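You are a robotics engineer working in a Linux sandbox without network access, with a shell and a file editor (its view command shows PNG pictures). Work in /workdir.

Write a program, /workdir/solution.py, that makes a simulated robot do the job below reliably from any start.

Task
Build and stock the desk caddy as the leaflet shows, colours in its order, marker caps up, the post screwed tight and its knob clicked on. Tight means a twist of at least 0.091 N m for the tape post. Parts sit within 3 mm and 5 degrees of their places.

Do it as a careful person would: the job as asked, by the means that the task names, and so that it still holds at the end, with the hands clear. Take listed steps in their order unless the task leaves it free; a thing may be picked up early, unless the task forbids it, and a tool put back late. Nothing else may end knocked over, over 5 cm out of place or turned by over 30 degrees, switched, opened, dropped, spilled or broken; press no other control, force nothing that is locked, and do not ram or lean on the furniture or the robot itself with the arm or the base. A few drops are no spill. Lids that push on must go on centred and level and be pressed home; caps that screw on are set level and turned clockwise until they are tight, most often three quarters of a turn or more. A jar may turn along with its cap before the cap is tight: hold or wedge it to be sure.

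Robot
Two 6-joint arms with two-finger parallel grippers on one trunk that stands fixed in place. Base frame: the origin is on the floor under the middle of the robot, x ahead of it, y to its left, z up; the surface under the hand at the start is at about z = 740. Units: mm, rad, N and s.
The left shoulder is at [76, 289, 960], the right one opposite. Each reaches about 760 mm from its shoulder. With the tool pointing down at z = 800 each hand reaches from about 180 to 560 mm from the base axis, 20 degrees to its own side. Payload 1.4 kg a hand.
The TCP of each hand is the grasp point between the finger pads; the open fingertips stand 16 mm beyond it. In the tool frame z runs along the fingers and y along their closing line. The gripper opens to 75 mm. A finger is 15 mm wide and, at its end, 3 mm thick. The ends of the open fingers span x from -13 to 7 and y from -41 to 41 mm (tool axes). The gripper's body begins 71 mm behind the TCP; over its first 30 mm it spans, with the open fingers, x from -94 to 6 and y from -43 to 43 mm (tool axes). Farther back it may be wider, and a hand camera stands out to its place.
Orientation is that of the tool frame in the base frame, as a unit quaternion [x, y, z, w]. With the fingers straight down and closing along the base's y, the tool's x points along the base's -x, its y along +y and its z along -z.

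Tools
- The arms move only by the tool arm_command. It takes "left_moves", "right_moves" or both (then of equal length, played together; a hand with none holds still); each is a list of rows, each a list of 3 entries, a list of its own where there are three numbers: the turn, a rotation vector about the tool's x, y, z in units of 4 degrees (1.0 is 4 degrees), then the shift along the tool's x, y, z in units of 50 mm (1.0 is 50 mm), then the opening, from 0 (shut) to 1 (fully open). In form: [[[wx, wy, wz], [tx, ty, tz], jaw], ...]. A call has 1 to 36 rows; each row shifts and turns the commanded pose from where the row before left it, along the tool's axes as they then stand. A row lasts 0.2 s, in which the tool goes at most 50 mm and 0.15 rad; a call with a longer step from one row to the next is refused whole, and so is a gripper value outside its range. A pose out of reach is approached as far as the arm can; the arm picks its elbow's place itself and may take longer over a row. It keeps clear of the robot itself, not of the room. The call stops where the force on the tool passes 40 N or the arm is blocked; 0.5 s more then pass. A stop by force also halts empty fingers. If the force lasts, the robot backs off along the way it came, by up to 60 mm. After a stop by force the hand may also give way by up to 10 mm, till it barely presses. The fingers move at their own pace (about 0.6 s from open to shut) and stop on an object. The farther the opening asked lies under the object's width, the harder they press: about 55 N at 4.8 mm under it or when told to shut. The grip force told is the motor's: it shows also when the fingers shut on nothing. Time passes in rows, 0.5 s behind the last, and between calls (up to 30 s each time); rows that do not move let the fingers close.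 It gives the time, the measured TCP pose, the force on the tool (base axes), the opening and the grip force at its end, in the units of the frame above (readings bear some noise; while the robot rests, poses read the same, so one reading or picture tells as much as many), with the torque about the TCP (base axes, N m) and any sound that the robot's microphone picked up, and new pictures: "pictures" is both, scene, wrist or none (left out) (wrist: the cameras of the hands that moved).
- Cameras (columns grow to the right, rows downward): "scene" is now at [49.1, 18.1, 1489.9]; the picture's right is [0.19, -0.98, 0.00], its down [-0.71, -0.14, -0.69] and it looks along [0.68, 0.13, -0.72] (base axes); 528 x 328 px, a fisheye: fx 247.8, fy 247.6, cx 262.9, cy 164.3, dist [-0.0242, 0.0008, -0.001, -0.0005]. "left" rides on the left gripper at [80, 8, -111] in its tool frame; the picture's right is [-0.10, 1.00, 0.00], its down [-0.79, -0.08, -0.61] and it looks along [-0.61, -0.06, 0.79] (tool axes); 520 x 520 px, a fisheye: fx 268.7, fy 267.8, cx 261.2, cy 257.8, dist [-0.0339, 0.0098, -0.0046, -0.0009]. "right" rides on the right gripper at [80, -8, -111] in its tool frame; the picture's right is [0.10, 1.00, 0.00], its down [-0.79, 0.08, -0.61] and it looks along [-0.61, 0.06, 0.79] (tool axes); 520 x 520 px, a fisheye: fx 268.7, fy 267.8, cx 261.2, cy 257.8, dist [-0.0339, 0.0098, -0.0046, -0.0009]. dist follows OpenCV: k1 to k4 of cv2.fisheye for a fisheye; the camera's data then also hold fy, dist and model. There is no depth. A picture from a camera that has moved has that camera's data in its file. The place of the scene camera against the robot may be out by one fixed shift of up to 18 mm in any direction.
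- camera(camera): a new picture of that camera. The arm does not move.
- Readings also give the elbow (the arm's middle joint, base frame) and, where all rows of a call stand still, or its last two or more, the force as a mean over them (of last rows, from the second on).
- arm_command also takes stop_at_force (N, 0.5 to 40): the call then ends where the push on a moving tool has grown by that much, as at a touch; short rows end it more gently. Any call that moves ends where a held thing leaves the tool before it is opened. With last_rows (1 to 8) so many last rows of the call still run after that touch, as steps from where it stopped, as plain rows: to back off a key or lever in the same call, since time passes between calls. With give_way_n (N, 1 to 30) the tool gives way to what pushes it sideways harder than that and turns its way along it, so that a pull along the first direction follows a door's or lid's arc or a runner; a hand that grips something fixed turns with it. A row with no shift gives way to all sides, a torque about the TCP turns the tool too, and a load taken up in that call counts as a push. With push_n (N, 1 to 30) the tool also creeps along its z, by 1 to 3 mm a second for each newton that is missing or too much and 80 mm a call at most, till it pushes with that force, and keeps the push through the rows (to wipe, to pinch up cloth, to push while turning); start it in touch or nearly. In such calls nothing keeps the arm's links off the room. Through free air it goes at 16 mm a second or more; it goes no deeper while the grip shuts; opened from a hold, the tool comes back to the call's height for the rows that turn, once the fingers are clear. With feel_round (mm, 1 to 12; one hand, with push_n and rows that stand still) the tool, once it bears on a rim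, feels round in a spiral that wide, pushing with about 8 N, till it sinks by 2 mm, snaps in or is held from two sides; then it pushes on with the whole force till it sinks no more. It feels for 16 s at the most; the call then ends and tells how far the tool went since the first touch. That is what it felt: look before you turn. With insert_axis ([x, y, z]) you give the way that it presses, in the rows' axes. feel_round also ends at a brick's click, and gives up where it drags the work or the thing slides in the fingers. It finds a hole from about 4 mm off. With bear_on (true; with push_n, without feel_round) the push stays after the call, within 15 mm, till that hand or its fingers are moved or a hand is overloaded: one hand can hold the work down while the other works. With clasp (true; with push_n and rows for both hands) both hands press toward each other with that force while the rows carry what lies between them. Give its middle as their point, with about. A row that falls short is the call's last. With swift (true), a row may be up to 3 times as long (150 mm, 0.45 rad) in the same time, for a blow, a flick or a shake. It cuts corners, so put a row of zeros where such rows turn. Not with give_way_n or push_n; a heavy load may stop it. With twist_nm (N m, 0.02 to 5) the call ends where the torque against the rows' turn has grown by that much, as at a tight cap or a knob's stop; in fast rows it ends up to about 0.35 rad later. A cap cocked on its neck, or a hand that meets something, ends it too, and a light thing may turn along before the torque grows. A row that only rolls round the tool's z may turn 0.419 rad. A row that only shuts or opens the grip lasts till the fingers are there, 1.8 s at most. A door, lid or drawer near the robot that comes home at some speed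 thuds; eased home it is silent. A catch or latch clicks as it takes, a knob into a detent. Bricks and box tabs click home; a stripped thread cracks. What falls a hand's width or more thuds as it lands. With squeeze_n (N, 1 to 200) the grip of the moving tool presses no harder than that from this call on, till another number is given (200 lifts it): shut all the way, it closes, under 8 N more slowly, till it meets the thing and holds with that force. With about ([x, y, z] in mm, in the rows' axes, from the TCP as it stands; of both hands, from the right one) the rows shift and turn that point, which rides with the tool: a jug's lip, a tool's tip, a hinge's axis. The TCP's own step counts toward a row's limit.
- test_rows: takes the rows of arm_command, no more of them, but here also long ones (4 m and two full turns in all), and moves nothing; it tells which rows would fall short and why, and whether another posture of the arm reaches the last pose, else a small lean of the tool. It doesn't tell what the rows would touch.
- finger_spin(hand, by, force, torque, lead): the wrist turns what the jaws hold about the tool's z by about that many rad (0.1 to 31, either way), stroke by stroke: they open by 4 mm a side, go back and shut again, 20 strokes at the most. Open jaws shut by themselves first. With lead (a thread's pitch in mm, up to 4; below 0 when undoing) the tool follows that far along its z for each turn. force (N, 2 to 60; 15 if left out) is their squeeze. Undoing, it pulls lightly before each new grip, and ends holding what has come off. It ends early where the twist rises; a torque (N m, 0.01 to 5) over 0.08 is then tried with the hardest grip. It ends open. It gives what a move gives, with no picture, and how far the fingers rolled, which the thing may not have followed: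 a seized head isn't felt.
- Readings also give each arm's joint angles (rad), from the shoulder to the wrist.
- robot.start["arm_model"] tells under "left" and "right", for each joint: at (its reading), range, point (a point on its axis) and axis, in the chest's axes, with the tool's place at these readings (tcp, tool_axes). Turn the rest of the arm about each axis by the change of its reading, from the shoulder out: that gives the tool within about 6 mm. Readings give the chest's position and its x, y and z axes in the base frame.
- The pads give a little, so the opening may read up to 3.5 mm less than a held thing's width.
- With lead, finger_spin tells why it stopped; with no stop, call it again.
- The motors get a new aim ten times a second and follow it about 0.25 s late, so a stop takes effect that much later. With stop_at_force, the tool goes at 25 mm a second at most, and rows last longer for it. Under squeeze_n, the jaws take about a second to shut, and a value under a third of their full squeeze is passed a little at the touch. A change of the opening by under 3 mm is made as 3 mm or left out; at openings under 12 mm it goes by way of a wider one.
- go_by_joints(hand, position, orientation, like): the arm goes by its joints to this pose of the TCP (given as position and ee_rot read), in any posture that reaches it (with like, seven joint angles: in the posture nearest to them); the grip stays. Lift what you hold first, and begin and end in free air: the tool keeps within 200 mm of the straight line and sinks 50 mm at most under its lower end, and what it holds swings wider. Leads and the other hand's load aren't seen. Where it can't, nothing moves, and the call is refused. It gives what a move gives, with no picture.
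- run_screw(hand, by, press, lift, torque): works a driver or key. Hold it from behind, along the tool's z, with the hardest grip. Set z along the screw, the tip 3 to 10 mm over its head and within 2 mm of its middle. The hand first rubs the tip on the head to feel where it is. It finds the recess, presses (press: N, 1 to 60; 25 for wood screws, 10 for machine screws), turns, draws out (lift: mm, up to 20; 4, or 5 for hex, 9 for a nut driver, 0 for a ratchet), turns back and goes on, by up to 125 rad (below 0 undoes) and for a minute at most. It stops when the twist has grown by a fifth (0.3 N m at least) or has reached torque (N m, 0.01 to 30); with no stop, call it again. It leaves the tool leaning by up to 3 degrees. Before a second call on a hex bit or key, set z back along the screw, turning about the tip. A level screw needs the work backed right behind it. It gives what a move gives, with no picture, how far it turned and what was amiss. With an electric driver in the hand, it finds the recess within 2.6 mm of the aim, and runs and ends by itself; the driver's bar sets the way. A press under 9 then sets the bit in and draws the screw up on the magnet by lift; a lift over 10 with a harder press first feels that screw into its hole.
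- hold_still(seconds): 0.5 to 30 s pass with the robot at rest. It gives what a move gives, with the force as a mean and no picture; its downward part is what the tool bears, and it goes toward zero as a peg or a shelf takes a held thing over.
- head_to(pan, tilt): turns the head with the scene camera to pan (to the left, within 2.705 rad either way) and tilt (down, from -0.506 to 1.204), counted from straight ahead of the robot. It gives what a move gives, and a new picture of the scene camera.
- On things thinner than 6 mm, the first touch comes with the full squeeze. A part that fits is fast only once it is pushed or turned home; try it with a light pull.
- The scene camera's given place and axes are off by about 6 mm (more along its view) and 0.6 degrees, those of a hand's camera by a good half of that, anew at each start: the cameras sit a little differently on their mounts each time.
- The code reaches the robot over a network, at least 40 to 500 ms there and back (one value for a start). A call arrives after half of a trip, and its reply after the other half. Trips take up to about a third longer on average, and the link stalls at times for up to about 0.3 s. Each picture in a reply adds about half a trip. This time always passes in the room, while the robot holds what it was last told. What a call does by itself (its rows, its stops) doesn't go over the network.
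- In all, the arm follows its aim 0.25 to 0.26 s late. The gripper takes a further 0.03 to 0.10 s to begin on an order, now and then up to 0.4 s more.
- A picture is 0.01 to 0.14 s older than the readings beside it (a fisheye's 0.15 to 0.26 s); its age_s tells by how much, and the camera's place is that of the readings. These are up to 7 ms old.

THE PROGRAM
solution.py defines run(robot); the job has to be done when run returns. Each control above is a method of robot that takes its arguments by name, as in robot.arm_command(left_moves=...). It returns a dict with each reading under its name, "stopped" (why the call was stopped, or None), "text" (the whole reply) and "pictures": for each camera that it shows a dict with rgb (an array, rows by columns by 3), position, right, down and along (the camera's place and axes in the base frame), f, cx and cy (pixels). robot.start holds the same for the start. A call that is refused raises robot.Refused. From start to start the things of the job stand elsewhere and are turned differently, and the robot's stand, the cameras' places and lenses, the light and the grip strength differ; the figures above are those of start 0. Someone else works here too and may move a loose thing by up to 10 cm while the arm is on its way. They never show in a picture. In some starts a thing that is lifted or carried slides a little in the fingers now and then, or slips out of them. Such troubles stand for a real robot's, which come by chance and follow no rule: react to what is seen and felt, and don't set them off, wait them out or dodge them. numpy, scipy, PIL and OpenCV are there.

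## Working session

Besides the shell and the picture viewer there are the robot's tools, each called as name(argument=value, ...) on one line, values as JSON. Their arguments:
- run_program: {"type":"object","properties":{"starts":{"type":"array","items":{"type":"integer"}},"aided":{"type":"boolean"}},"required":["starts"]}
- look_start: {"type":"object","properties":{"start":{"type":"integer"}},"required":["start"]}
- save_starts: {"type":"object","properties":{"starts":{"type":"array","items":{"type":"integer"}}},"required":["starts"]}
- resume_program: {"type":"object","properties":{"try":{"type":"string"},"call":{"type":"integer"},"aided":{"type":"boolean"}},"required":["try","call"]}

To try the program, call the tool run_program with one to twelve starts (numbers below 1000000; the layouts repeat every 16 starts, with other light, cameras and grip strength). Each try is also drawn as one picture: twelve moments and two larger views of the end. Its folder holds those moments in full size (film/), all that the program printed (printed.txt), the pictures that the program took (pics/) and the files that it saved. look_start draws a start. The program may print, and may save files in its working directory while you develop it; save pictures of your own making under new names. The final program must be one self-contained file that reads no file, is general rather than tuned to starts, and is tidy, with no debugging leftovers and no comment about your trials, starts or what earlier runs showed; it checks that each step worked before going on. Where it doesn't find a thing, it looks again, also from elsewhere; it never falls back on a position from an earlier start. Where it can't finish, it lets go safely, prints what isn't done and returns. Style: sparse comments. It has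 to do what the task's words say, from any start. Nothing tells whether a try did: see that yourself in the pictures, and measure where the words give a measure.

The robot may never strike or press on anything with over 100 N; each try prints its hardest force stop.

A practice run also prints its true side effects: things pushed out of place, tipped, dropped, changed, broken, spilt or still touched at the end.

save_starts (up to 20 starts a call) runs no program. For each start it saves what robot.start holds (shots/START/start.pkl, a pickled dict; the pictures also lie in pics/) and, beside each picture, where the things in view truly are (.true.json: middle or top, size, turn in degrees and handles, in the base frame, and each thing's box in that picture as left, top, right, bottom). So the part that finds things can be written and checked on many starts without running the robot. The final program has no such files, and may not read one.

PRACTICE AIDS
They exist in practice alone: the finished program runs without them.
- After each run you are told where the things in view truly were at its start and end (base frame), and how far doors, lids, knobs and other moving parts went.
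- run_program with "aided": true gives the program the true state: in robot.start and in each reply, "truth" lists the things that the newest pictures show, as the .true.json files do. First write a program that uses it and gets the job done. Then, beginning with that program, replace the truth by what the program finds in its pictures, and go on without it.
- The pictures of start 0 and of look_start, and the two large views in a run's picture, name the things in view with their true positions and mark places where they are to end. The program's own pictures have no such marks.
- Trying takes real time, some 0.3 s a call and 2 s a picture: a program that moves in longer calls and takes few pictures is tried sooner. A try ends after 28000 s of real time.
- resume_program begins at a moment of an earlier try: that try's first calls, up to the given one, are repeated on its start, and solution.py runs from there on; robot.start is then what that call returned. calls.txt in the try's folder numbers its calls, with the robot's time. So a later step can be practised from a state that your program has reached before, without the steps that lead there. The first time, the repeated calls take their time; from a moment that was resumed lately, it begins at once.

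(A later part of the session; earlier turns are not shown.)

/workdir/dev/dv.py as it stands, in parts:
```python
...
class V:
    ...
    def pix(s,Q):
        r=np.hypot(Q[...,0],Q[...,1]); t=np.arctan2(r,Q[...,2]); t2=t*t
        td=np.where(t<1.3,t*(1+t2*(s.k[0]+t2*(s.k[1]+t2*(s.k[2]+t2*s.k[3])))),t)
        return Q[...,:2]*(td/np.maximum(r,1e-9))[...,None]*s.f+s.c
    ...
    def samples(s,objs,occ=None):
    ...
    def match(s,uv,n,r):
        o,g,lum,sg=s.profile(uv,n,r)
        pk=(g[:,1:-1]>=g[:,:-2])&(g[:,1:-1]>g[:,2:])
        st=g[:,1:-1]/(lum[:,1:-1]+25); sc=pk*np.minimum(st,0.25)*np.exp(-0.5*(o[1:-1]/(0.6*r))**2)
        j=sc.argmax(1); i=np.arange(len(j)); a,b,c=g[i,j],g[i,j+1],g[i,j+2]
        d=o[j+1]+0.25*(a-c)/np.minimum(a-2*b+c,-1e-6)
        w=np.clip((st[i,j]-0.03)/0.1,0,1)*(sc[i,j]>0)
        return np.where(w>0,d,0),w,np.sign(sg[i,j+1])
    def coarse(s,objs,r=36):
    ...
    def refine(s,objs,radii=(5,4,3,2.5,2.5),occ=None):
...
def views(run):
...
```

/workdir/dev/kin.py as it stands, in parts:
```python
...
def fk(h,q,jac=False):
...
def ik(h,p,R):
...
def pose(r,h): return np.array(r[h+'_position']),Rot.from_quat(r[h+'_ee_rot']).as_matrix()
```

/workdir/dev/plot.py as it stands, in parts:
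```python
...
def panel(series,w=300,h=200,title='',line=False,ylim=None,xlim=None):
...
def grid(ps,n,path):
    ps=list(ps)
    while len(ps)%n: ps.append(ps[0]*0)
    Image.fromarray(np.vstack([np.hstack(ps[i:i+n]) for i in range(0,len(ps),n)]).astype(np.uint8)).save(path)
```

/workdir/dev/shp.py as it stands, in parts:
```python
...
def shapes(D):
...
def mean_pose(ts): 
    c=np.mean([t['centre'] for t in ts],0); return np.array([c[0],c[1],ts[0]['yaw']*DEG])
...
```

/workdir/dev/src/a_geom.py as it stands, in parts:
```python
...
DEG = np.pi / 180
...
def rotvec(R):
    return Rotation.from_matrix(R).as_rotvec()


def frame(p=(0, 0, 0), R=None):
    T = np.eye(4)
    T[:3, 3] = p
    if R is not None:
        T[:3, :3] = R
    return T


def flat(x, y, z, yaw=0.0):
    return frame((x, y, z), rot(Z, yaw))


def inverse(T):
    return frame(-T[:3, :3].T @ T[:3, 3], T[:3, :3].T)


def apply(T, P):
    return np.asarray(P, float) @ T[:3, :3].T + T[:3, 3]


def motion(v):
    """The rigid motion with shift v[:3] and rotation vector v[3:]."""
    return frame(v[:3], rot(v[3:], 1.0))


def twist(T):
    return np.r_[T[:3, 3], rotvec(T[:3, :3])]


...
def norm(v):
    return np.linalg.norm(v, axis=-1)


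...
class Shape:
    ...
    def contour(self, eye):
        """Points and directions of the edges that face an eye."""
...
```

View /workdir/tmp/a.png

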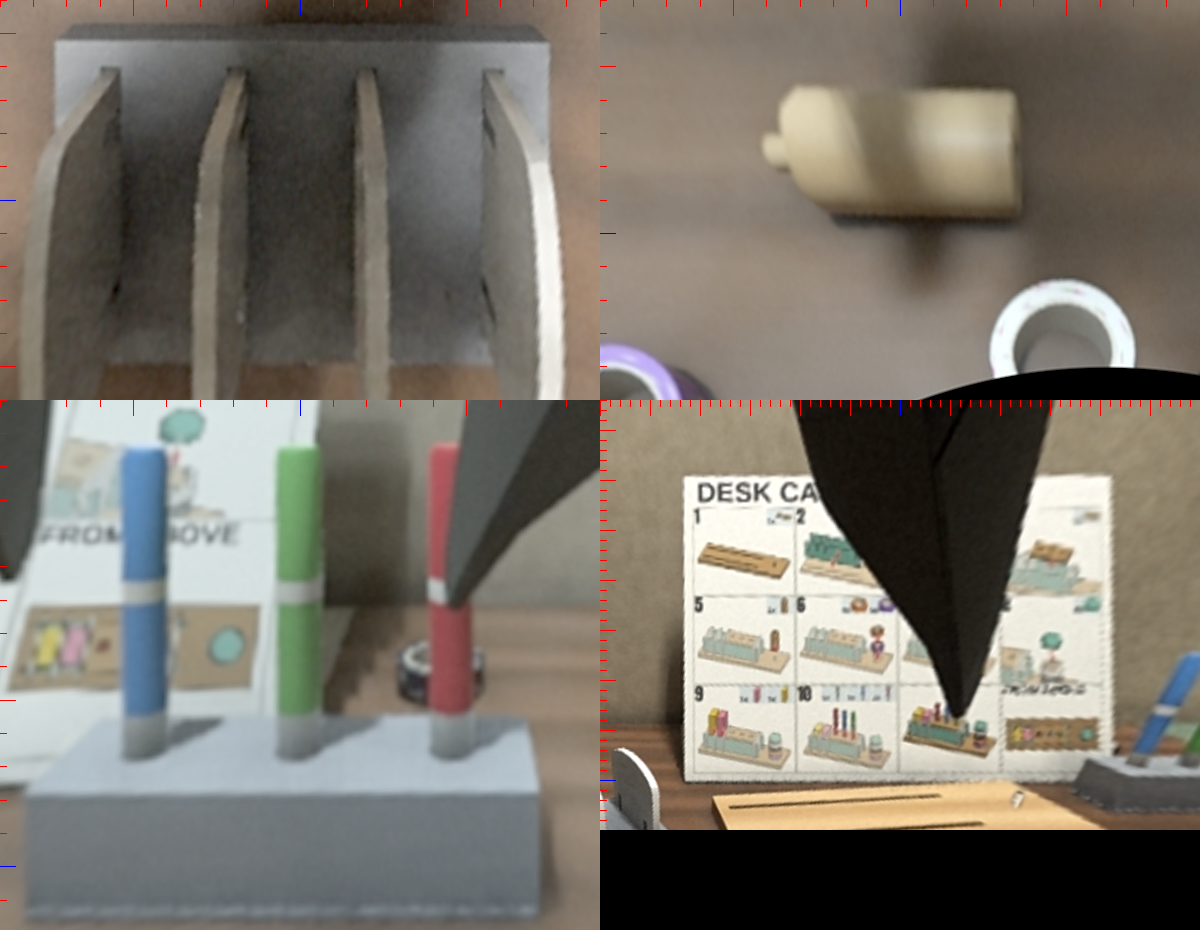

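```bash
cd /workdir/dev; cat > ba.py <<'EOF'
from shp import *
import time
D.update(crx=48.5,cry=74,mrx=68,mry=22,mrz=34,fw=214,fh=304,ti=14.5)
def world(G,S):
    O=[]; F=lambda k,z=740: flat(G[k][0],G[k][1],z,G[k][2])
    O.append((S['base'],F('base')))
    O.append((S['lrack'],F('lr')))
    for i,y in enumerate((-1,1)): O.append((S['long'],F('lr',744)@frame((G['lw%d'%i][0],y*21+G['lw%d'%i][1],0),rot(X,G['lw%d'%i][2]))))
    O.append((S['crack'],F('cr')))
    for i,y in enumerate((-1.5,-.5,.5,1.5)): O.append((S['cross'],F('cr',744)@frame((G['cw%d'%i][0],y*38+G['cw%d'%i][1],0),rot(X,G['cw%d'%i][2]))))
    O.append((S['mrack'],F('mr')))
    for x in (-1,0,1): O.append((S['marker'],F('mr',744)@frame((x*46,0,0))))
    for k in G:
        if k[:4]=='roll': O.append((S['roll'],F(k)))
        if k[:4]=='memo': O.append((S['memo'],F(k)))
    O.append((S['plate'],F('plate'))); O.append((S['leaf'],F('leaf')))
    return O
def init(T,leaf):
    G={'base':mean_pose(T['caddy base']),'lr':mean_pose(T['long caddy wall']),'cr':mean_pose(T['caddy cross wall']),'mr':mean_pose(T['green felt marker']),'plate':mean_pose(T['marker plate']),'leaf':np.array(leaf,float)}
    for c in ('purple','orange','black'): G['roll'+c]=mean_pose(T[c+' tape roll'])
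    for c in ('pink','yellow'): G['memo'+c]=mean_pose(T[c+' memo block'])
    for k in ('lw0','lw1','cw0','cw1','cw2','cw3'): G[k]=np.zeros(3)
    return G
def adjust(vs,G,free,iters=3,r=2.5):
  for it in range(iters):
    S=shapes(D); O=world(G,S); Sp={}
    for k in free:
        D[k]+=0.003; Sp[k]=shapes(D); D[k]-=0.003
    keys=[(k,j) for k in G for j in range(3)]; Op={}
    for k,j in keys:
        e=(1e-2,1e-2,1e-4)[j]; G[k][j]+=e; Op[k,j]=(world(G,S),e); G[k][j]-=e
    name={id(s):k for k,s in S.items()}
    n=len(free)+len(keys)+1; H=np.zeros((n,n)); g=np.zeros(n); back=[]; res=[]
    for v in vs:
        idx,P,W,uv,nn=v.samples(O); d,w,sg=v.match(uv,nn,r); Q=apply(inverse(v.T),W)
        Gq=np.stack([((v.pix(Q+0.01*e)-uv)*nn).sum(1)/0.01 for e in np.eye(3)],1); Jc=np.c_[Gq,np.cross(Q,Gq)]; Gw=Gq@v.T[:3,:3].T
        w=w*np.minimum(1,(200/norm(Q))**2)/(1+(d/0.5)**2)**2
        J=np.zeros((len(d),n)); J[:,-1]=-sg
        for i,(sh,T) in enumerate(O):
            m=idx==i
            if not m.any(): continue
            eye=apply(inverse(T),v.T[:3,3]); P0=sh.contour(eye)[0]
            from scipy.spatial import cKDTree
            ii=cKDTree(P0).query(P[m])[1]
            for a,k in enumerate(free):
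                P1=Sp[k][name[id(sh)]].contour(eye)[0]
                if len(P1)==len(P0):
                    dP=(P1-P0)[ii]/0.003
                    if np.abs(dP).max()<8: J[m,a]=((dP@T[:3,:3].T)*Gw[m]).sum(1)
            for a,k in enumerate(keys):
                O1,e=Op[k]; J[m,len(free)+a]=((apply(O1[i][1],P[m])-W[m])*Gw[m]).sum(1)/e
        A=Jc.T@(Jc*w[:,None])+np.diag([1e-3]*3+[10]*3); Bm=Jc.T@(J*w[:,None]); Ai=np.linalg.inv(A); gc=Jc.T@(w*d)
        H+=J.T@(J*w[:,None])-Bm.T@Ai@Bm; g+=J.T@(w*d)-Bm.T@Ai@gc; back.append((Ai,Bm,gc)); res.append(np.median(np.abs(d[w>0.05])))
    pr=[0.05]*len(free)+[(1e6 if k=='base' else 0.05)*(1,1,1e3)[j] for k,j in keys]+[1]
    x=np.linalg.solve(H+np.diag(pr),g)
    for a,k in enumerate(free): D[k]+=x[a]
    for a,(k,j) in enumerate(keys): G[k][j]+=x[len(free)+a]
    for v,(Ai,Bm,gc) in zip(vs,back): v.T=v.T@inverse(motion(Ai@(gc-Bm@x)))
    print('res',np.mean(res).round(3),'bleed',x[-1].round(3))
if __name__=='__main__':
  for run,leaf in (('008_start6',(575,51,0)),('008_start0',None)):
    vs,T=views(run)
    G=init(T,leaf or (0,0,0)); O=world(G,shapes(D))
    for v in vs:
        v.coarse(O[:-1]); v.refine(O[:-1])
    if leaf is None:
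        best=max(((sum(v.match(*v.samples([(O[-1][0],flat(x,y,740))])[3:],3)[1].sum() for v in vs[:4]),x,y) for x in range(480,600,5) for y in range(-130,40,5)))
        G['leaf'][:2]=best[1:]; print(best)
    adjust(vs,G,['fw','fh','fa'],3,5)
    D={k:v+0.0123 for k,v in D.items()} if leaf else D
    free='bz g0 g1 gy gw sx sr lx lt lz s0 s1 s2 s3 sw sz lrx lry lrz cx ct cz0 cz1 csw csz crx cry crz px py pz pz0 ph pr mrx mry mrz mr mz tr ti tz ox oy oz fw fh fa'.split()
    adjust(vs,G,free,4)
    print({k:round(float(D[k]),2) for k in free}); print({k:v.round(3).tolist() for k,v in G.items()})
    pickle.dump(([v.T for v in vs],G,D),open(f'/workdir/tmp/ba_{run}.pkl','wb'))
EOF
time python3 ba.py
```

```text
res 0.195 bleed 0.019
res 0.184 bleed 0.023
res 0.18 bleed 0.024
res 0.181 bleed 0.047
res 0.171 bleed 0.05
res 0.165 bleed 0.052
res 0.164 bleed 0.053
{'bz': 12.79, 'g0': -131.53, 'g1': 56.8, 'gy': 25.06, 'gw': 3.09, 'sx': 106.6, 'sr': 2.93, 'lx': 93.45, 'lt': 2.51, 'lz': 56.77, 's0': -81.72, 's1': -52.7, 's2': -23.62, 's3': 81.72, 'sw': 2.96, 'sz': 31.52, 'lrx': 102.88, 'lry': 37.91, 'lrz': 15.21, 'cx': 38.99, 'ct': 2.5, 'cz0': 51.37, 'cz1': 65.83, 'csw': 2.99, 'csz': 25.56, 'crx': 48.17, 'cry': 74.2, 'crz': 14.91, 'px': 49.48, 'py': 27.61, 'pz': 15.95, 'pz0': 6.29, 'ph': 32.11, 'pr': 6.98, 'mrx': 69.13, 'mry': 21.81, 'mrz': 34.14, 'mr': 6.7, 'mz': 122.58, 'tr': 20.97, 'ti': 14.35, 'tz': 14.99, 'ox': 10.38, 'oy': 20.74, 'oz': 77.83, 'fw': 213.65, 'fh': 304.92, 'fa': 29.31}
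{'base': [485.0, 99.0, -1.449], 'lr': [309.95, 137.473, -1.379], 'cr': [439.434, 358.725, 0.47], 'mr': [530.711, -170.009, -1.57], 'plate': [289.102, 461.676, -0.543], 'leaf': [574.718, 52.643, 0.0], 'rollpurple': [354.135, -85.894, 3.124], 'rollorange': [281.019, -94.058, 0.837], 'rollblack': [655.415, -208.375, -1.64], 'memopink': [636.37, 433.768, -1.605], 'memoyellow': [308.773, 306.64, -2.463], 'lw0': [0.08, -0.035, -0.003], 'lw1': [0.028, 0.017, -0.003], 'cw0': [-0.165, -0.209, -0.003], 'cw1': [-0.111, -0.023, -0.001], 'cw2': [-0.115, 0.202, 0.001], 'cw3': [-0.092, 0.476, 0.003]}
(np.float32(1018.74133), 530, -50)
res 0.208 bleed 0.066
res 0.196 bleed 0.066
res 0.193 bleed 0.066
res 0.192 bleed 0.065
res 0.187 bleed 0.067
res 0.186 bleed 0.067
res 0.186 bleed 0.069
{'bz': 13.03, 'g0': -131.31, 'g1': 56.88, 'gy': 25.08, 'gw': 3.11, 'sx': 106.42, 'sr': 3.06, 'lx': 93.44, 'lt': 2.5, 'lz': 56.82, 's0': -81.63, 's1': -52.52, 's2': -23.54, 's3': 81.63, 'sw': 2.97, 'sz': 31.62, 'lrx': 102.92, 'lry': 37.86, 'lrz': 15.36, 'cx': 38.9, 'ct': 2.64, 'cz0': 51.42, 'cz1': 65.79, 'csw': 3.1, 'csz': 25.95, 'crx': 48.22, 'cry': 74.22, 'crz': 14.9, 'px': 49.55, 'py': 27.81, 'pz': 15.71, 'pz0': 6.33, 'ph': 32.0, 'pr': 6.68, 'mrx': 69.75, 'mry': 21.81, 'mrz': 34.49, 'mr': 6.64, 'mz': 122.36, 'tr': 20.92, 'ti': 14.4, 'tz': 14.81, 'ox': 10.31, 'oy': 20.82, 'oz': 77.67, 'fw': 212.98, 'fh': 303.49, 'fa': 28.95}
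{'base': [405.0, -30.0, -1.536], 'lr': [269.894, -35.788, -1.796], 'cr': [457.795, 218.697, -0.063], 'mr': [480.769, -320.496, -1.572], 'plate': [402.362, 345.226, 3.059], 'leaf': [531.485, -50.546, -0.001], 'rollpurple': [396.446, -462.328, 2.565], 'rollorange': [395.888, -242.192, -2.226], 'rollblack': [314.892, -467.036, 2.723], 'memopink': [298.013, 148.497, -2.118], 'memoyellow': [326.713, -243.871, 2.017], 'lw0': [0.021, -0.083, -0.002], 'lw1': [0.027, 0.038, -0.001], 'cw0': [-0.369, -0.144, -0.003], 'cw1': [-0.297, -0.284, -0.005], 'cw2': [-0.242, -0.141, -0.004], 'cw3': [-0.22, 0.03, -0.003]}
real	3m1.213s
user	3m57.772s
sys	0m6.743s
```

```bash
cd /workdir/dev; cat > kfit.py <<'EOF'
from dv import *
import kin
from scipy.optimize import least_squares
def mount(h):
    s=1 if h=='left' else -1
    return None
def load(run):
    vs,T=views(run); Ts,G,D=pickle.load(open(f'/workdir/tmp/ba_{run}.pkl','rb'))
    out={}
    for h in ('left','right'):
        I=[i for i,v in enumerate(vs) if v.hand==h]
        Ms=[inverse(frame(*kin.pose(vs[i].reply,h)))@vs[i].T0 for i in I]
        M=frame(np.mean([m[:3,3] for m in Ms],0),Rotation.from_matrix([m[:3,:3] for m in Ms]).mean().as_matrix())
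        print(h,M[:3].round(4).tolist(),np.std([twist(inverse(M)@m) for m in Ms],0)*[1,1,1,57,57,57])
        Q=[]
        for i in I:
            t=vs[i].T0@inverse(M); Q.append(kin.ik(h,t[:3,3],t[:3,:3])[0])
        out[h]=(M,np.array(Q),[Ts[i] for i in I],[vs[i] for i in I])
    return out
def grav(h,q):
    p,R,J,P=kin.fk(h,q,True)
    masses=[((P[1]+P[2])/2,1.3,2),((P[2]+P[3])/2,1.0,3),(P[3]*.5+P[4]*.5,0.45,4),(P[4],0.4,5),(P[4]+R@[5,0,70],0.7,6)]
    t=np.zeros(6)
    for c,m,n in masses:
        for j in range(n): t[j]+=J[3:,j]@np.cross((c-P[j])/1000,[0,0,-9.81*m])
    return t
if __name__=='__main__':
  for run in ('008_start6','008_start0'):
    for h,(M,Q,Ts,vs) in load(run).items():
        G=np.array([grav(h,q) for q in Q]); dq=np.sign(np.diff(Q,axis=0,prepend=Q[:1]))
        def res(x,mode):
            out=[]
            for q,g,s,T in zip(Q,G,dq,Ts):
                qq=q+x[:6]+(x[12:18]*g if mode>0 else 0)+(x[18:24]*s if mode==2 else 0)+(x[18:24]*np.sign(g)*(np.abs(g)>0.02) if mode==3 else 0)+(x[18:24]*(q-Q.mean(0)) if mode==4 else 0)
                P=frame(*kin.fk(h,qq)); 
                e=twist(inverse(P)@T@inverse(M@motion(x[6:12])))
                out.append(e*[1,1,1,200,200,200])
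            return np.array(out)
        print('raw',res(np.zeros(24),0).mean(0)*[1,1,1,.286,.286,.286],res(np.zeros(24),0).std(0)*[1,1,1,.286,.286,.286])
        for mode in range(5):
            r=least_squares(lambda x:np.r_[res(x,mode).ravel(),x*np.r_[[10]*6,[.1]*3,[50]*3,[5]*12]],np.zeros(24),loss='soft_l1')
            print(mode,'res',res(r.x,mode).std(0)*[1,1,1,.286,.286,.286],'off',r.x[:6]/DEG,'mount',r.x[6:9],r.x[9:12]/DEG,'c',r.x[12:18]/DEG,r.x[18:]/DEG if mode>1 else '')
EOF
python3 kfit.py
```

```text
left [[-0.0983, -0.7871, -0.6089, 79.7021], [0.9952, -0.078, -0.0599, 8.2535], [-0.0004, -0.6118, 0.791, -110.1022]] [0.69 0.38 0.34 0.06 0.05 0.05]
right [[0.0972, -0.7865, -0.6099, 79.9231], [0.9953, 0.0767, 0.0596, -8.0445], [-0.0001, -0.6128, 0.7902, -110.6666]] [0.29 0.19 0.2  0.05 0.04 0.03]
raw [-2.04  5.44  3.16 -0.76 -0.36 -0.28] [0.92 1.53 1.35 0.33 0.36 0.32]
0 res [1.09 1.15 1.16 0.17 0.27 0.2 ] off [ 0.04 -0.55  1.07 -0.99  0.24  0.22] mount [4.78 0.18 3.78] [-0.1   0.48  0.19] c [0. 0. 0. 0. 0. 0.] 
1 res [0.94 0.86 0.67 0.15 0.29 0.15] off [ 0.01 -1.72  1.33 -0.74  0.3   0.2 ] mount [ 4.76 -1.75  5.43] [-0.2   0.41  0.12] c [-0.    0.1  -0.08  0.7   0.32  7.74] 
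2 res [0.82 0.69 0.74 0.12 0.27 0.12] off [ 0.01 -1.49  1.13 -0.75  0.28  0.21] mount [ 4.46 -1.65  4.73] [-0.21  0.44  0.14] c [ 0.    0.08 -0.05  0.57  0.29  6.24] [-0.13 -0.03 -0.09 -0.11 -0.06 -0.04]
3 res [0.94 0.84 0.68 0.15 0.29 0.15] off [ 0.01 -0.34  0.29 -0.77  0.31  0.19] mount [ 4.74 -1.65  5.45] [-0.22  0.42  0.1 ] c [ 0.    0.09 -0.1   0.57  0.38  8.15] [ 0.   -1.35  1.16  0.1   0.    0.  ]
4 res [0.72 0.79 0.64 0.17 0.28 0.13] off [-0.01 -0.26  0.82 -0.7   0.31  0.15] mount [ 4.84 -1.29  5.83] [-0.2   0.44  0.11] c [-0.   -0.09  0.05  0.45  0.09  8.86] [ 0.24  1.23 -0.15 -0.28 -0.06  0.14]
raw [ 1.56 -6.48  0.45  1.84  1.74 -3.  ] [3.1  2.4  1.19 0.91 0.97 0.76]
0 res [1.51 2.67 0.94 0.28 0.14 0.18] off [ 0.08  1.18 -1.51  2.66  2.45 -3.12] mount [0.53 4.24 0.75] [-0.18  0.37  0.41] c [0. 0. 0. 0. 0. 0.] 
1 res [1.26 2.63 0.95 0.27 0.17 0.17] off [ 0.1   0.92  0.02  2.57  2.28 -3.05] mount [0.09 3.36 0.89] [-0.29  0.26  0.27] c [-0.    0.03 -0.35  0.58  0.67  0.63] 
2 res [1.33 2.19 0.92 0.2  0.16 0.15] off [ 0.19  2.09 -1.44  2.58  2.28 -2.81] mount [ 0.15  5.79 -0.85] [-0.4   0.36  0.11] c [-0.   -0.03 -0.13  0.28  1.49 -2.89] [-0.22 -0.03  0.01 -0.01  0.03 -0.05]
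3 res [1.29 2.66 0.96 0.24 0.16 0.17] off [ 0.1   0.19 -0.    0.51  2.3  -3.05] mount [0.   3.34 0.86] [-0.29  0.28  0.28] c [ 0.    0.03 -0.34  0.56 -0.54  0.58] [-0.    0.75 -0.01  2.07  0.16  0.  ]
4 res [0.86 1.39 1.04 0.26 0.16 0.25] off [ 0.08 -1.35 -1.55  2.87  2.33 -2.9 ] mount [ 0.49  3.33 -0.21] [-0.47  0.37  0.13] c [ 0.    0.31 -0.17  0.69 -0.58 -4.28] [-1.   -1.5   0.85  0.65 -0.8  -0.21]
left [[-0.0959, -0.7871, -0.6093, 80.2156], [0.9954, -0.0755, -0.0591, 6.7952], [0.0005, -0.6122, 0.7907, -109.9927]] [0.43 0.47 0.63 0.06 0.05 0.04]
right [[0.098, -0.7879, -0.608, 80.4972], [0.9952, 0.0774, 0.0601, -8.4207], [-0.0003, -0.6109, 0.7917, -111.1348]] [0.22 0.22 0.31 0.04 0.04 0.06]
raw [10.69  8.12  0.1   1.19  3.16  2.76] [6.87 6.19 3.91 1.68 1.3  1.53]
0 res [5.12 4.45 2.08 0.38 0.37 0.2 ] off [-1.6   2.05 -2.72  5.11 -0.46 -5.19] mount [-0.15 -1.31 -0.25] [-0.03 -0.23 -0.42] c [0. 0. 0. 0. 0. 0.] 
1 res [4.58 4.24 2.04 0.37 0.45 0.29] off [-1.55  2.78 -4.58  4.43 -0.1  -4.79] mount [ 0.1  -1.31 -1.34] [ 0.02 -0.66 -0.37] c [ 0.   -0.05  0.3   1.04 -1.54 -8.4 ] 
2 res [4.32 4.29 2.19 0.35 0.41 0.21] off [-1.51  2.96 -4.65  4.55 -0.17 -4.71] mount [ 0.66 -0.64 -1.69] [-0.05 -0.63 -0.23] c [ 0.   -0.05  0.29  0.72 -1.09 -9.4 ] [-0.18  0.14  0.45  0.27 -0.07 -0.06]
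3 res [4.48 4.12 2.05 0.35 0.48 0.29] off [-1.56  0.57 -0.91  0.85 -0.1  -4.85] mount [-0.21 -1.06 -1.55] [ 0.02 -0.64 -0.43] c [-0.   -0.06  0.32  1.06 -3.71 -8.45] [ 0.    2.3  -3.78  3.52  0.44  0.  ]
4 res [3.35 1.89 1.81 0.43 0.4  0.56] off [ -1.42   1.49 -10.38   4.22  -0.16  -4.68] mount [-1.32 -0.64 -3.26] [-0.2  -0.47 -0.08] c [ -0.     0.18   1.32   1.69  -2.54 -30.26] [-1.45 -0.51  1.72  1.43 -1.17 -0.65]
raw [ 3.15  5.92 -4.59 -0.89 -0.24  3.39] [4.27 1.22 1.77 1.   2.4  1.76]
0 res [3.77 1.29 1.31 0.82 2.08 1.89] off [-0.32 -0.28  0.59 -1.26 -0.71  4.24] mount [ 1.36 -0.42 -6.6 ] [ 0.04  0.55 -0.35] c [0. 0. 0. 0. 0. 0.] 
1 res [3.66 1.07 0.89 0.82 1.98 1.96] off [-0.35 -1.39 -0.51 -0.81 -0.89  3.98] mount [ 1.87 -1.66 -4.47] [-0.28  0.33 -0.25] c [-0.    0.09  0.21  0.49  1.81  7.55] 
2 res [3.63 1.03 0.88 0.81 1.97 1.96] off [-0.35 -1.42 -0.38 -0.76 -0.91  3.97] mount [ 2.01 -1.71 -4.43] [-0.32  0.34 -0.22] c [-0.    0.1   0.18  0.43  2.17  8.44] [-0.02 -0.02 -0.   -0.06  0.08 -0.03]
3 res [3.61 1.01 0.89 0.81 1.97 1.97] off [-0.36 -0.27 -0.05 -0.84 -0.9   3.96] mount [ 1.92 -1.58 -4.51] [-0.27  0.31 -0.24] c [0.   0.09 0.16 0.29 1.74 7.42] [ 0.   -1.09 -0.2   0.13  0.    0.  ]
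4 res [3.58 0.82 0.89 0.78 1.98 1.92] off [-0.29 -0.33 -0.04 -1.24 -0.91  4.08] mount [ 1.37  0.14 -5.17] [-0.02  0.33 -0.29] c [ 0.   -0.06  0.25 -0.44  2.12  6.59] [ 0.1   0.03 -1.01 -1.27  0.45 -0.16]
```

```bash
cd /workdir/dev; cat > k2.py <<'EOF'
from kfit import *
import plot
ps=[]
for run in ('008_start6','008_start0'):
    for h,(M,Q,Ts,vs) in load(run).items():
        E=[]
        for q,T in zip(Q,Ts):
            t=T@inverse(M); p,R=kin.fk(h,q)
            E.append(np.r_[t[:3,3]-p,rotvec(t[:3,:3]@R.T)/DEG,(kin.ik(h,t[:3,3],t[:3,:3])[0]-q)/DEG,p])
        E=np.array(E)
        if run[-1]=='0' and h=='left':
            with np.printoptions(precision=1): print(np.c_[E,Q/DEG])
        for j in range(6): ps.append(plot.panel([(Q[:,j]/DEG,E[:,6+j])],title=f'{h} j{j+1}',w=280,h=200))
plot.grid(ps,6,'/workdir/tmp/a.png')
EOF
python3 k2.py | grep -v '^left\|^right'
```

```text
[[  3.2  17.9  -5.3   4.6   2.8  -3.3  -1.3   2.3  -3.    4.6  -0.2  -4.9 408.8 -51.5 879.9  49.4  49.2  57.5  58.  107.3  19.1]
 [  4.9  14.9  -6.4   1.2   1.9  -2.5  -1.8   4.2  -6.7   8.5  -0.7  -5.7 441.2 -18.9 850.4  29.6  50.   67.7  47.9  48.5 -40.9]
 [  6.8  18.4  -5.    2.4   2.5  -3.   -2.1   4.3  -7.1   7.8  -0.5  -5.3 434.3 -32.8 883.8  39.7  51.3  51.9  65.4  72.4 -53. ]
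 [  4.4  12.4 -11.4   7.2   2.6  -2.1  -1.3   2.7  -3.4   5.7  -0.5  -4.5 358.8 -14.8 866.7  56.   19.2 119.6   1.1 121.8  25.4]
 [  5.4  15.3 -14.    4.6   1.   -2.9  -2.7   2.1  -1.6   4.6  -2.2  -6.  336.2  32.6 862.7  42.7   5.1 142.2 -16.4  79.  -31.2]
 [  0.1  12.8  -1.9   2.5   2.2  -3.5  -1.    2.7  -4.4   6.   -0.   -4.7 398.8   4.3 878.7  33.2  37.4  79.9  48.9  76.9  34. ]
 [  5.1  19.  -10.2   4.1   1.8  -3.1  -2.1   1.9  -2.1   4.9  -1.1  -5.5 373.9 -19.5 851.   44.6  25.7 106.6  15.7  83.2 -16.5]
 [  4.6  16.  -14.7   6.1   1.5  -2.6  -1.9   1.9  -1.6   4.2  -1.3  -5.2 351.2  -9.8 868.7  50.7  12.9 129.4 -10.5 102.5   8.8]
 [  1.4  15.2  -9.1   3.6   1.7  -3.3  -1.6   1.9  -2.4   5.1  -1.   -5.3 391.7  13.  858.2  36.4  22.3 111.5  11.4  77.9  -0.6]
 [  6.1  12.5  -5.5   1.    1.6  -2.5  -1.8   4.2  -6.4   8.5  -0.5  -6.1 437.3   1.7 865.8  27.9  41.8  78.5  47.9  45.1 -76.4]
 [  4.2  16.7  -8.2   2.6   1.5  -2.8  -2.    2.4  -3.    5.8  -0.7  -5.5 396.6  11.8 870.4  33.7  26.1 101.5  25.1  64.1 -30.2]
 [  4.3  17.1 -13.5   4.8   1.5  -3.   -2.3   2.   -1.6   4.2  -1.7  -5.6 351.7  11.6 877.1  43.9   9.5 128.4  -2.7  88.4   1.2]
 [ 11.7  20.6  -4.8   4.3   1.6  -3.2  -2.7   1.7  -1.7   5.   -0.6  -5.9 250.6 -47.8 861.7  62.3  26.9  97.8  41.2  85.2 -28.9]
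 [  9.1  20.   -5.4   5.4   2.   -3.3  -2.3   1.5  -1.1   3.9  -0.9  -5.8 263.1 -28.2 875.1  64.3  22.4 102.6  37.7 104.3   0.6]
 [  8.8  18.5  -5.9   4.5   1.5  -3.6  -2.3   1.8  -1.5   4.6  -0.7  -6.  258.9 -19.7 884.8  60.6  17.7 105.9  38.1  88.5 -28. ]
 [  3.5  17.1  -6.4   4.2   1.6  -3.5  -1.7   1.9  -2.1   4.7  -0.5  -5.4 296.8 -17.3 886.9  49.9  17.5 107.   31.2  86.5  17.2]
 [  7.8  16.5  -8.8   2.7   0.9  -2.8  -2.9   2.5  -2.5   6.4  -1.3  -6.9 259.   -2.8 874.   45.8   8.5 126.6  16.1  56.2 -41.4]
 [  8.   19.3  -4.1   3.6   1.7  -3.2  -2.2   1.9  -2.2   5.   -0.4  -5.5 272.5 -35.7 894.9  54.5  25.6  92.2  47.6  81.2  -4.8]
 [ -2.4   6.   -4.1   1.2   2.4  -3.2  -0.7   2.1  -3.2   5.2  -0.7  -4.3 471.  223.1 864.8   4.9  21.1 109.6  21.9  67.7 -32. ]
 [ -1.9   7.8  -0.4   2.4   5.4  -3.1  -0.8   2.9  -4.3   5.2  -0.7  -4.4 454.3 201.7 903.2  23.1  27.8  89.5  49.9 119.6  27.7]
 [ -1.9   3.6  -8.4   1.9   2.1  -2.7  -0.4   2.3  -2.3   4.1  -0.6  -4.1 412.2 226.1 883.7   0.5   1.5 137.5  -1.5  61.7 -11.6]
 [  1.3   7.3  -0.5   0.3   2.4  -2.8  -1.3   3.   -4.2   5.6  -0.5  -4.6 423.3 232.  898.5   5.9  14.8 106.8  47.1  65.2 -80.7]
 [ -0.1   2.9   0.1  -0.4   1.2  -2.5  -0.5   2.6  -4.1   5.4  -0.7  -4.  476.8 275.8 893.4  -8.2  29.2  91.7  48.   48.3 -56.7]
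 [ -0.2   6.1   3.7  -0.5   1.8  -2.6  -0.7   3.   -5.5   6.1  -0.5  -3.8 463.7 247.1 888.9  -1.5  38.1  76.8  61.9  62.5 -20. ]
 [ -3.2   3.6  -7.5   2.2   4.2  -3.2  -0.5   2.9  -2.2   3.2  -0.8  -4.1 345.1 298.6 847.9   4.9 -10.9 153.9  -2.7  96.3  -6. ]
 [  0.5  -5.1   0.5  -1.1   1.   -2.7   0.7   1.6  -2.2   3.4  -0.9  -2.4 340.5 381.4 844.6 -31.3   8.  132.5  25.6  52.8 -44. ]
 [ -1.2  -1.9   5.2  -1.2   1.7  -2.8   0.2   1.8  -3.4   4.8  -0.7  -2.8 367.8 348.6 874.2 -21.5  16.6 112.9  44.2  65.   -3.8]]
```

View /workdir/tmp/a.png

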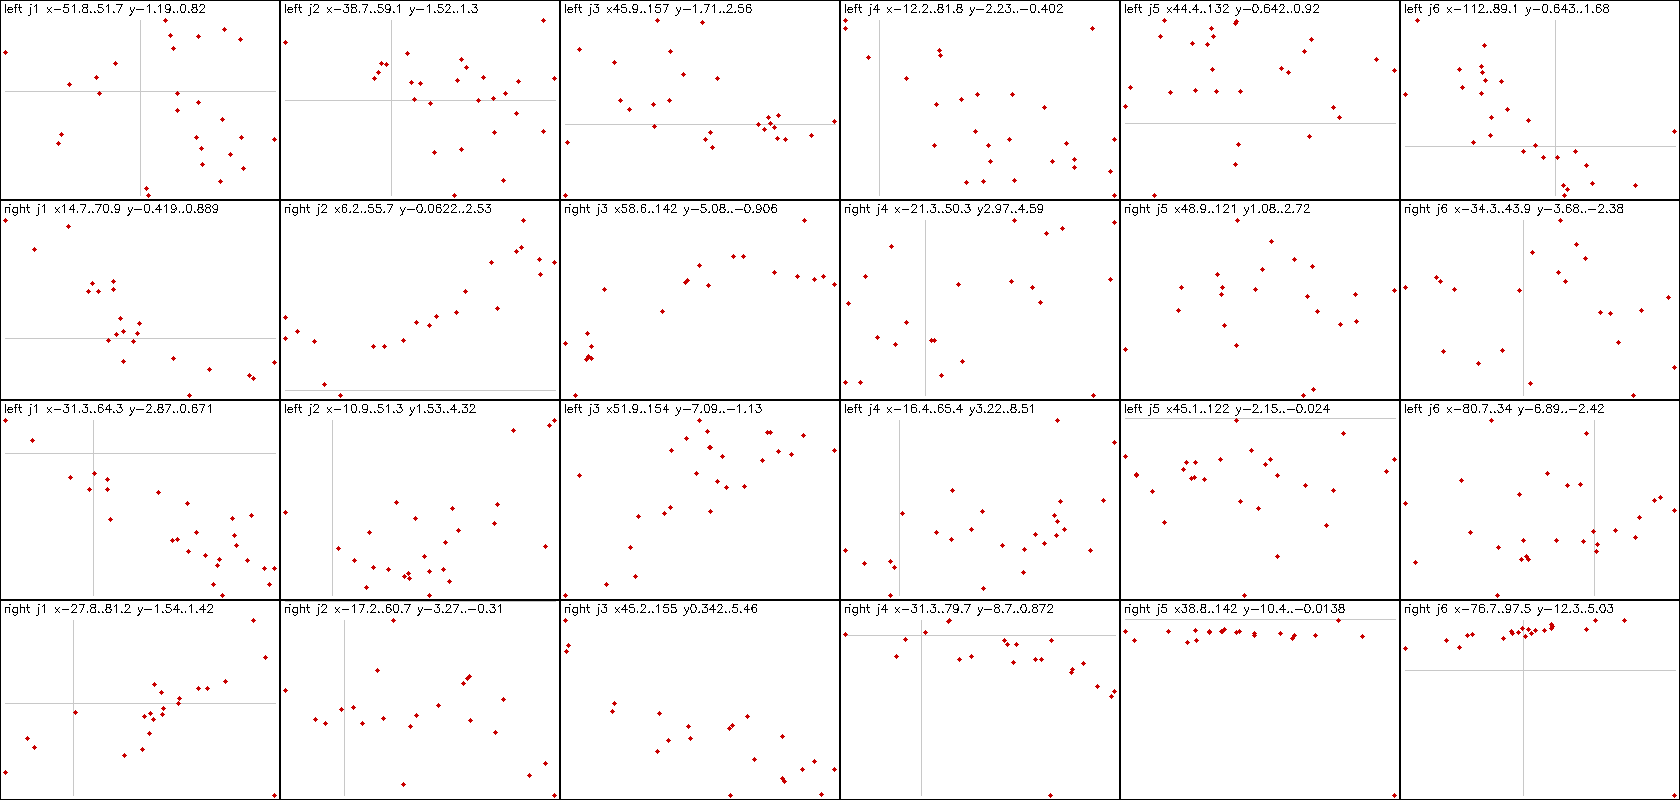

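```bash
cd /workdir/dev; cat > k3.py <<'EOF'
from kfit import *
import plot
ps=[]
sc=np.array([1,1,1,.286,.286,.286])
for run in ('008_start6','008_start0'):
    for h,(M,Q,Ts,vs) in load(run).items():
        G=np.array([grav(h,q) for q in Q]); dq=np.sign(np.diff(Q,axis=0,prepend=Q[:1]))
        P0=[frame(*kin.fk(h,q)) for q in Q]
        def res(x,use):
            out=[]; x=x*use
            for q,g,s,T,v,p0 in zip(Q,G,dq,Ts,vs,P0):
                qq=q+x[:6]+x[18:24]*g+x[24:30]*s+x[30:36]*np.tanh(g/0.05)
                P=frame((60,-300*kin.SG[h],960))@motion(x[12:18])@frame((-60,300*kin.SG[h],-960))@frame(*kin.fk(h,qq))
                e=twist(inverse(P)@T@inverse(M@motion(x[6:12])))
                out.append(e*[1,1,1,200,200,200])
            return np.array(out)
        for name,use in (('shift',np.r_[[1]*15,[0]*21]),('+tilt',np.r_[[1]*17,[0]*19]),('+flex',np.r_[[1]*15,0,0,0,0,1,1,1,1,0,[0]*12]),('+play',np.r_[[1]*15,0,0,0,0,1,1,1,1,0,[1]*6,0,0,0,0,1,1])):
            r=least_squares(lambda x:np.r_[res(x,use).ravel(),x*np.r_[[10]*6,[.15]*3,[70]*3,[.03]*3,[20]*3,[20]*18]],np.zeros(36),loss='soft_l1'); x=r.x*use
            print('>',h[0],name,'res',1.48*np.median(np.abs(res(x,use)),0)*sc,'off',x[:6]/DEG,'mnt',x[6:9],x[9:12]/DEG,'sh',x[12:15],x[15:17]/DEG, 'flex',x[19:23]/DEG, *(('play',x[24:30]/DEG,x[34:]/DEG) if name=='+play' else ()))
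EOF
python3 k3.py | grep '^>'
```

```text
> l shift res [0.72 1.   0.68 0.22 0.22 0.15] off [-0.03 -0.13  1.09 -1.49  0.28  0.16] mnt [ 5.35 -1.05  5.34] [-0.07  0.42  0.12] sh [-2.59 -0.15  4.09] [0. 0.] flex [0. 0. 0. 0.]
> l +tilt res [0.6  1.02 0.58 0.14 0.15 0.19] off [-0.08  0.44  0.96 -1.53  0.08  0.28] mnt [ 5.72 -0.91  5.19] [0.06 0.3  0.05] sh [-3.38 -0.27  3.36] [ 0.15 -0.66] flex [0. 0. 0. 0.]
> l +flex res [0.66 0.86 0.62 0.17 0.19 0.16] off [-0.1  -0.96  0.93 -1.01  0.33  0.11] mnt [ 5.28 -1.79  6.  ] [-0.18  0.36  0.07] sh [-2.44 -0.56  1.83] [-0. -0.] flex [ 0.06 -0.04  0.66  0.22]
> l +play res [0.45 0.36 0.66 0.14 0.22 0.12] off [-0.1  -0.69  0.62 -0.99  0.3   0.09] mnt [ 4.96 -1.75  5.4 ] [-0.23  0.4   0.09] sh [-2.44 -0.56  1.91] [-0. -0.] flex [0.04 0.   0.56 0.07] play [-0.15 -0.   -0.03 -0.04 -0.08 -0.05] [0.04 0.49]
> r shift res [0.49 1.89 0.55 0.25 0.08 0.18] off [ 0.63  0.59  0.3   1.75  2.4  -2.53] mnt [ 0.82  2.22 -1.84] [-0.4   0.17  0.04] sh [9.8  2.59 4.67] [0. 0.] flex [0. 0. 0. 0.]
> r +tilt res [0.48 1.87 0.6  0.24 0.11 0.2 ] off [ 0.63  0.8   0.25  1.74  2.38 -2.51] mnt [ 0.75  2.34 -1.88] [-0.38  0.17  0.04] sh [9.64 2.5  4.49] [ 0.11 -0.16] flex [0. 0. 0. 0.]
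> r +flex res [0.45 1.71 0.48 0.22 0.09 0.16] off [ 0.63  0.14 -0.05  1.59  2.35 -2.53] mnt [ 0.88  1.21 -0.8 ] [-0.55  0.16  0.03] sh [10.37  2.95  4.98] [-0. -0.] flex [0.01 0.12 0.38 1.42]
> r +play res [0.25 0.46 0.35 0.09 0.08 0.08] off [ 0.77  0.53 -0.73  1.79  2.37 -2.43] mnt [ 0.45  3.34 -1.46] [-0.57  0.11  0.  ] sh [10.14  2.08  2.97] [0. 0.] flex [-0.01  0.19  0.25  0.78] play [-0.17 -0.02  0.01 -0.03 -0.02 -0.05] [0.12 0.  ]
> l shift res [1.47 1.1  1.31 0.28 0.53 0.29] off [-0.42  1.09  0.05  3.5  -0.55 -3.86] mnt [-3.07 -0.79 -4.17] [-0.11  0.05  0.27] sh [16.71  1.06  3.32] [0. 0.] flex [0. 0. 0. 0.]
> l +tilt res [0.7  1.05 0.52 0.16 0.08 0.15] off [-0.45  0.89  0.05  3.73 -1.   -3.57] mnt [-1.35 -0.2  -4.66] [-0.16 -0.15  0.03] sh [15.86  0.01 -0.08] [ 0.62 -0.71] flex [0. 0. 0. 0.]
> l +flex res [1.13 1.1  1.15 0.26 0.45 0.31] off [-0.53 -0.2  -2.06  3.91 -0.36 -3.88] mnt [-2.74 -1.11 -4.02] [-0.23 -0.13  0.14] sh [16.49 -0.26 -1.01] [-0.  0.] flex [ 0.08  0.36  0.92 -0.14]
> l +play res [0.9  0.58 1.1  0.23 0.37 0.23] off [-0.45 -0.54 -0.94  4.07 -0.4  -3.83] mnt [-2.48  0.24 -4.92] [-0.21 -0.09  0.19] sh [16.66 -0.19 -2.53] [ 0. -0.] flex [ 0.12  0.13  0.67 -1.12] play [-0.16 -0.17  0.05  0.11 -0.05 -0.06] [ 0.24 -0.09]
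> r shift res [0.44 0.86 0.61 0.16 0.14 0.14] off [-0.22  0.05  0.55 -1.69 -0.77  4.04] mnt [ 2.89 -0.51 -3.97] [ 0.14  0.3  -0.16] sh [-2.13 -3.5   3.06] [0. 0.] flex [0. 0. 0. 0.]
> r +tilt res [0.52 0.87 0.46 0.11 0.17 0.12] off [-0.24  0.15  0.51 -1.66 -0.79  4.04] mnt [ 2.76 -0.38 -3.99] [ 0.18  0.33 -0.14] sh [-2.38 -3.4   2.69] [ 0.02 -0.14] flex [0. 0. 0. 0.]
> r +flex res [0.47 0.8  0.53 0.14 0.1  0.15] off [-0.27 -0.55  0.01 -1.34 -0.85  3.96] mnt [ 2.97 -1.41 -2.91] [-0.06  0.27 -0.18] sh [-2.05 -3.24  2.27] [ 0. -0.] flex [0.04 0.07 0.56 1.12]
> r +play res [0.35 0.38 0.45 0.09 0.06 0.12] off [-0.17 -0.43 -0.32 -1.12 -0.83  3.99] mnt [ 3.03 -0.26 -3.29] [-0.07  0.25 -0.18] sh [-2.79 -3.89  0.44] [0. 0.] flex [0.04 0.08 0.52 0.91] play [-0.16  0.01  0.04  0.03  0.01 -0.1 ] [ 0.07 -0.06]
```

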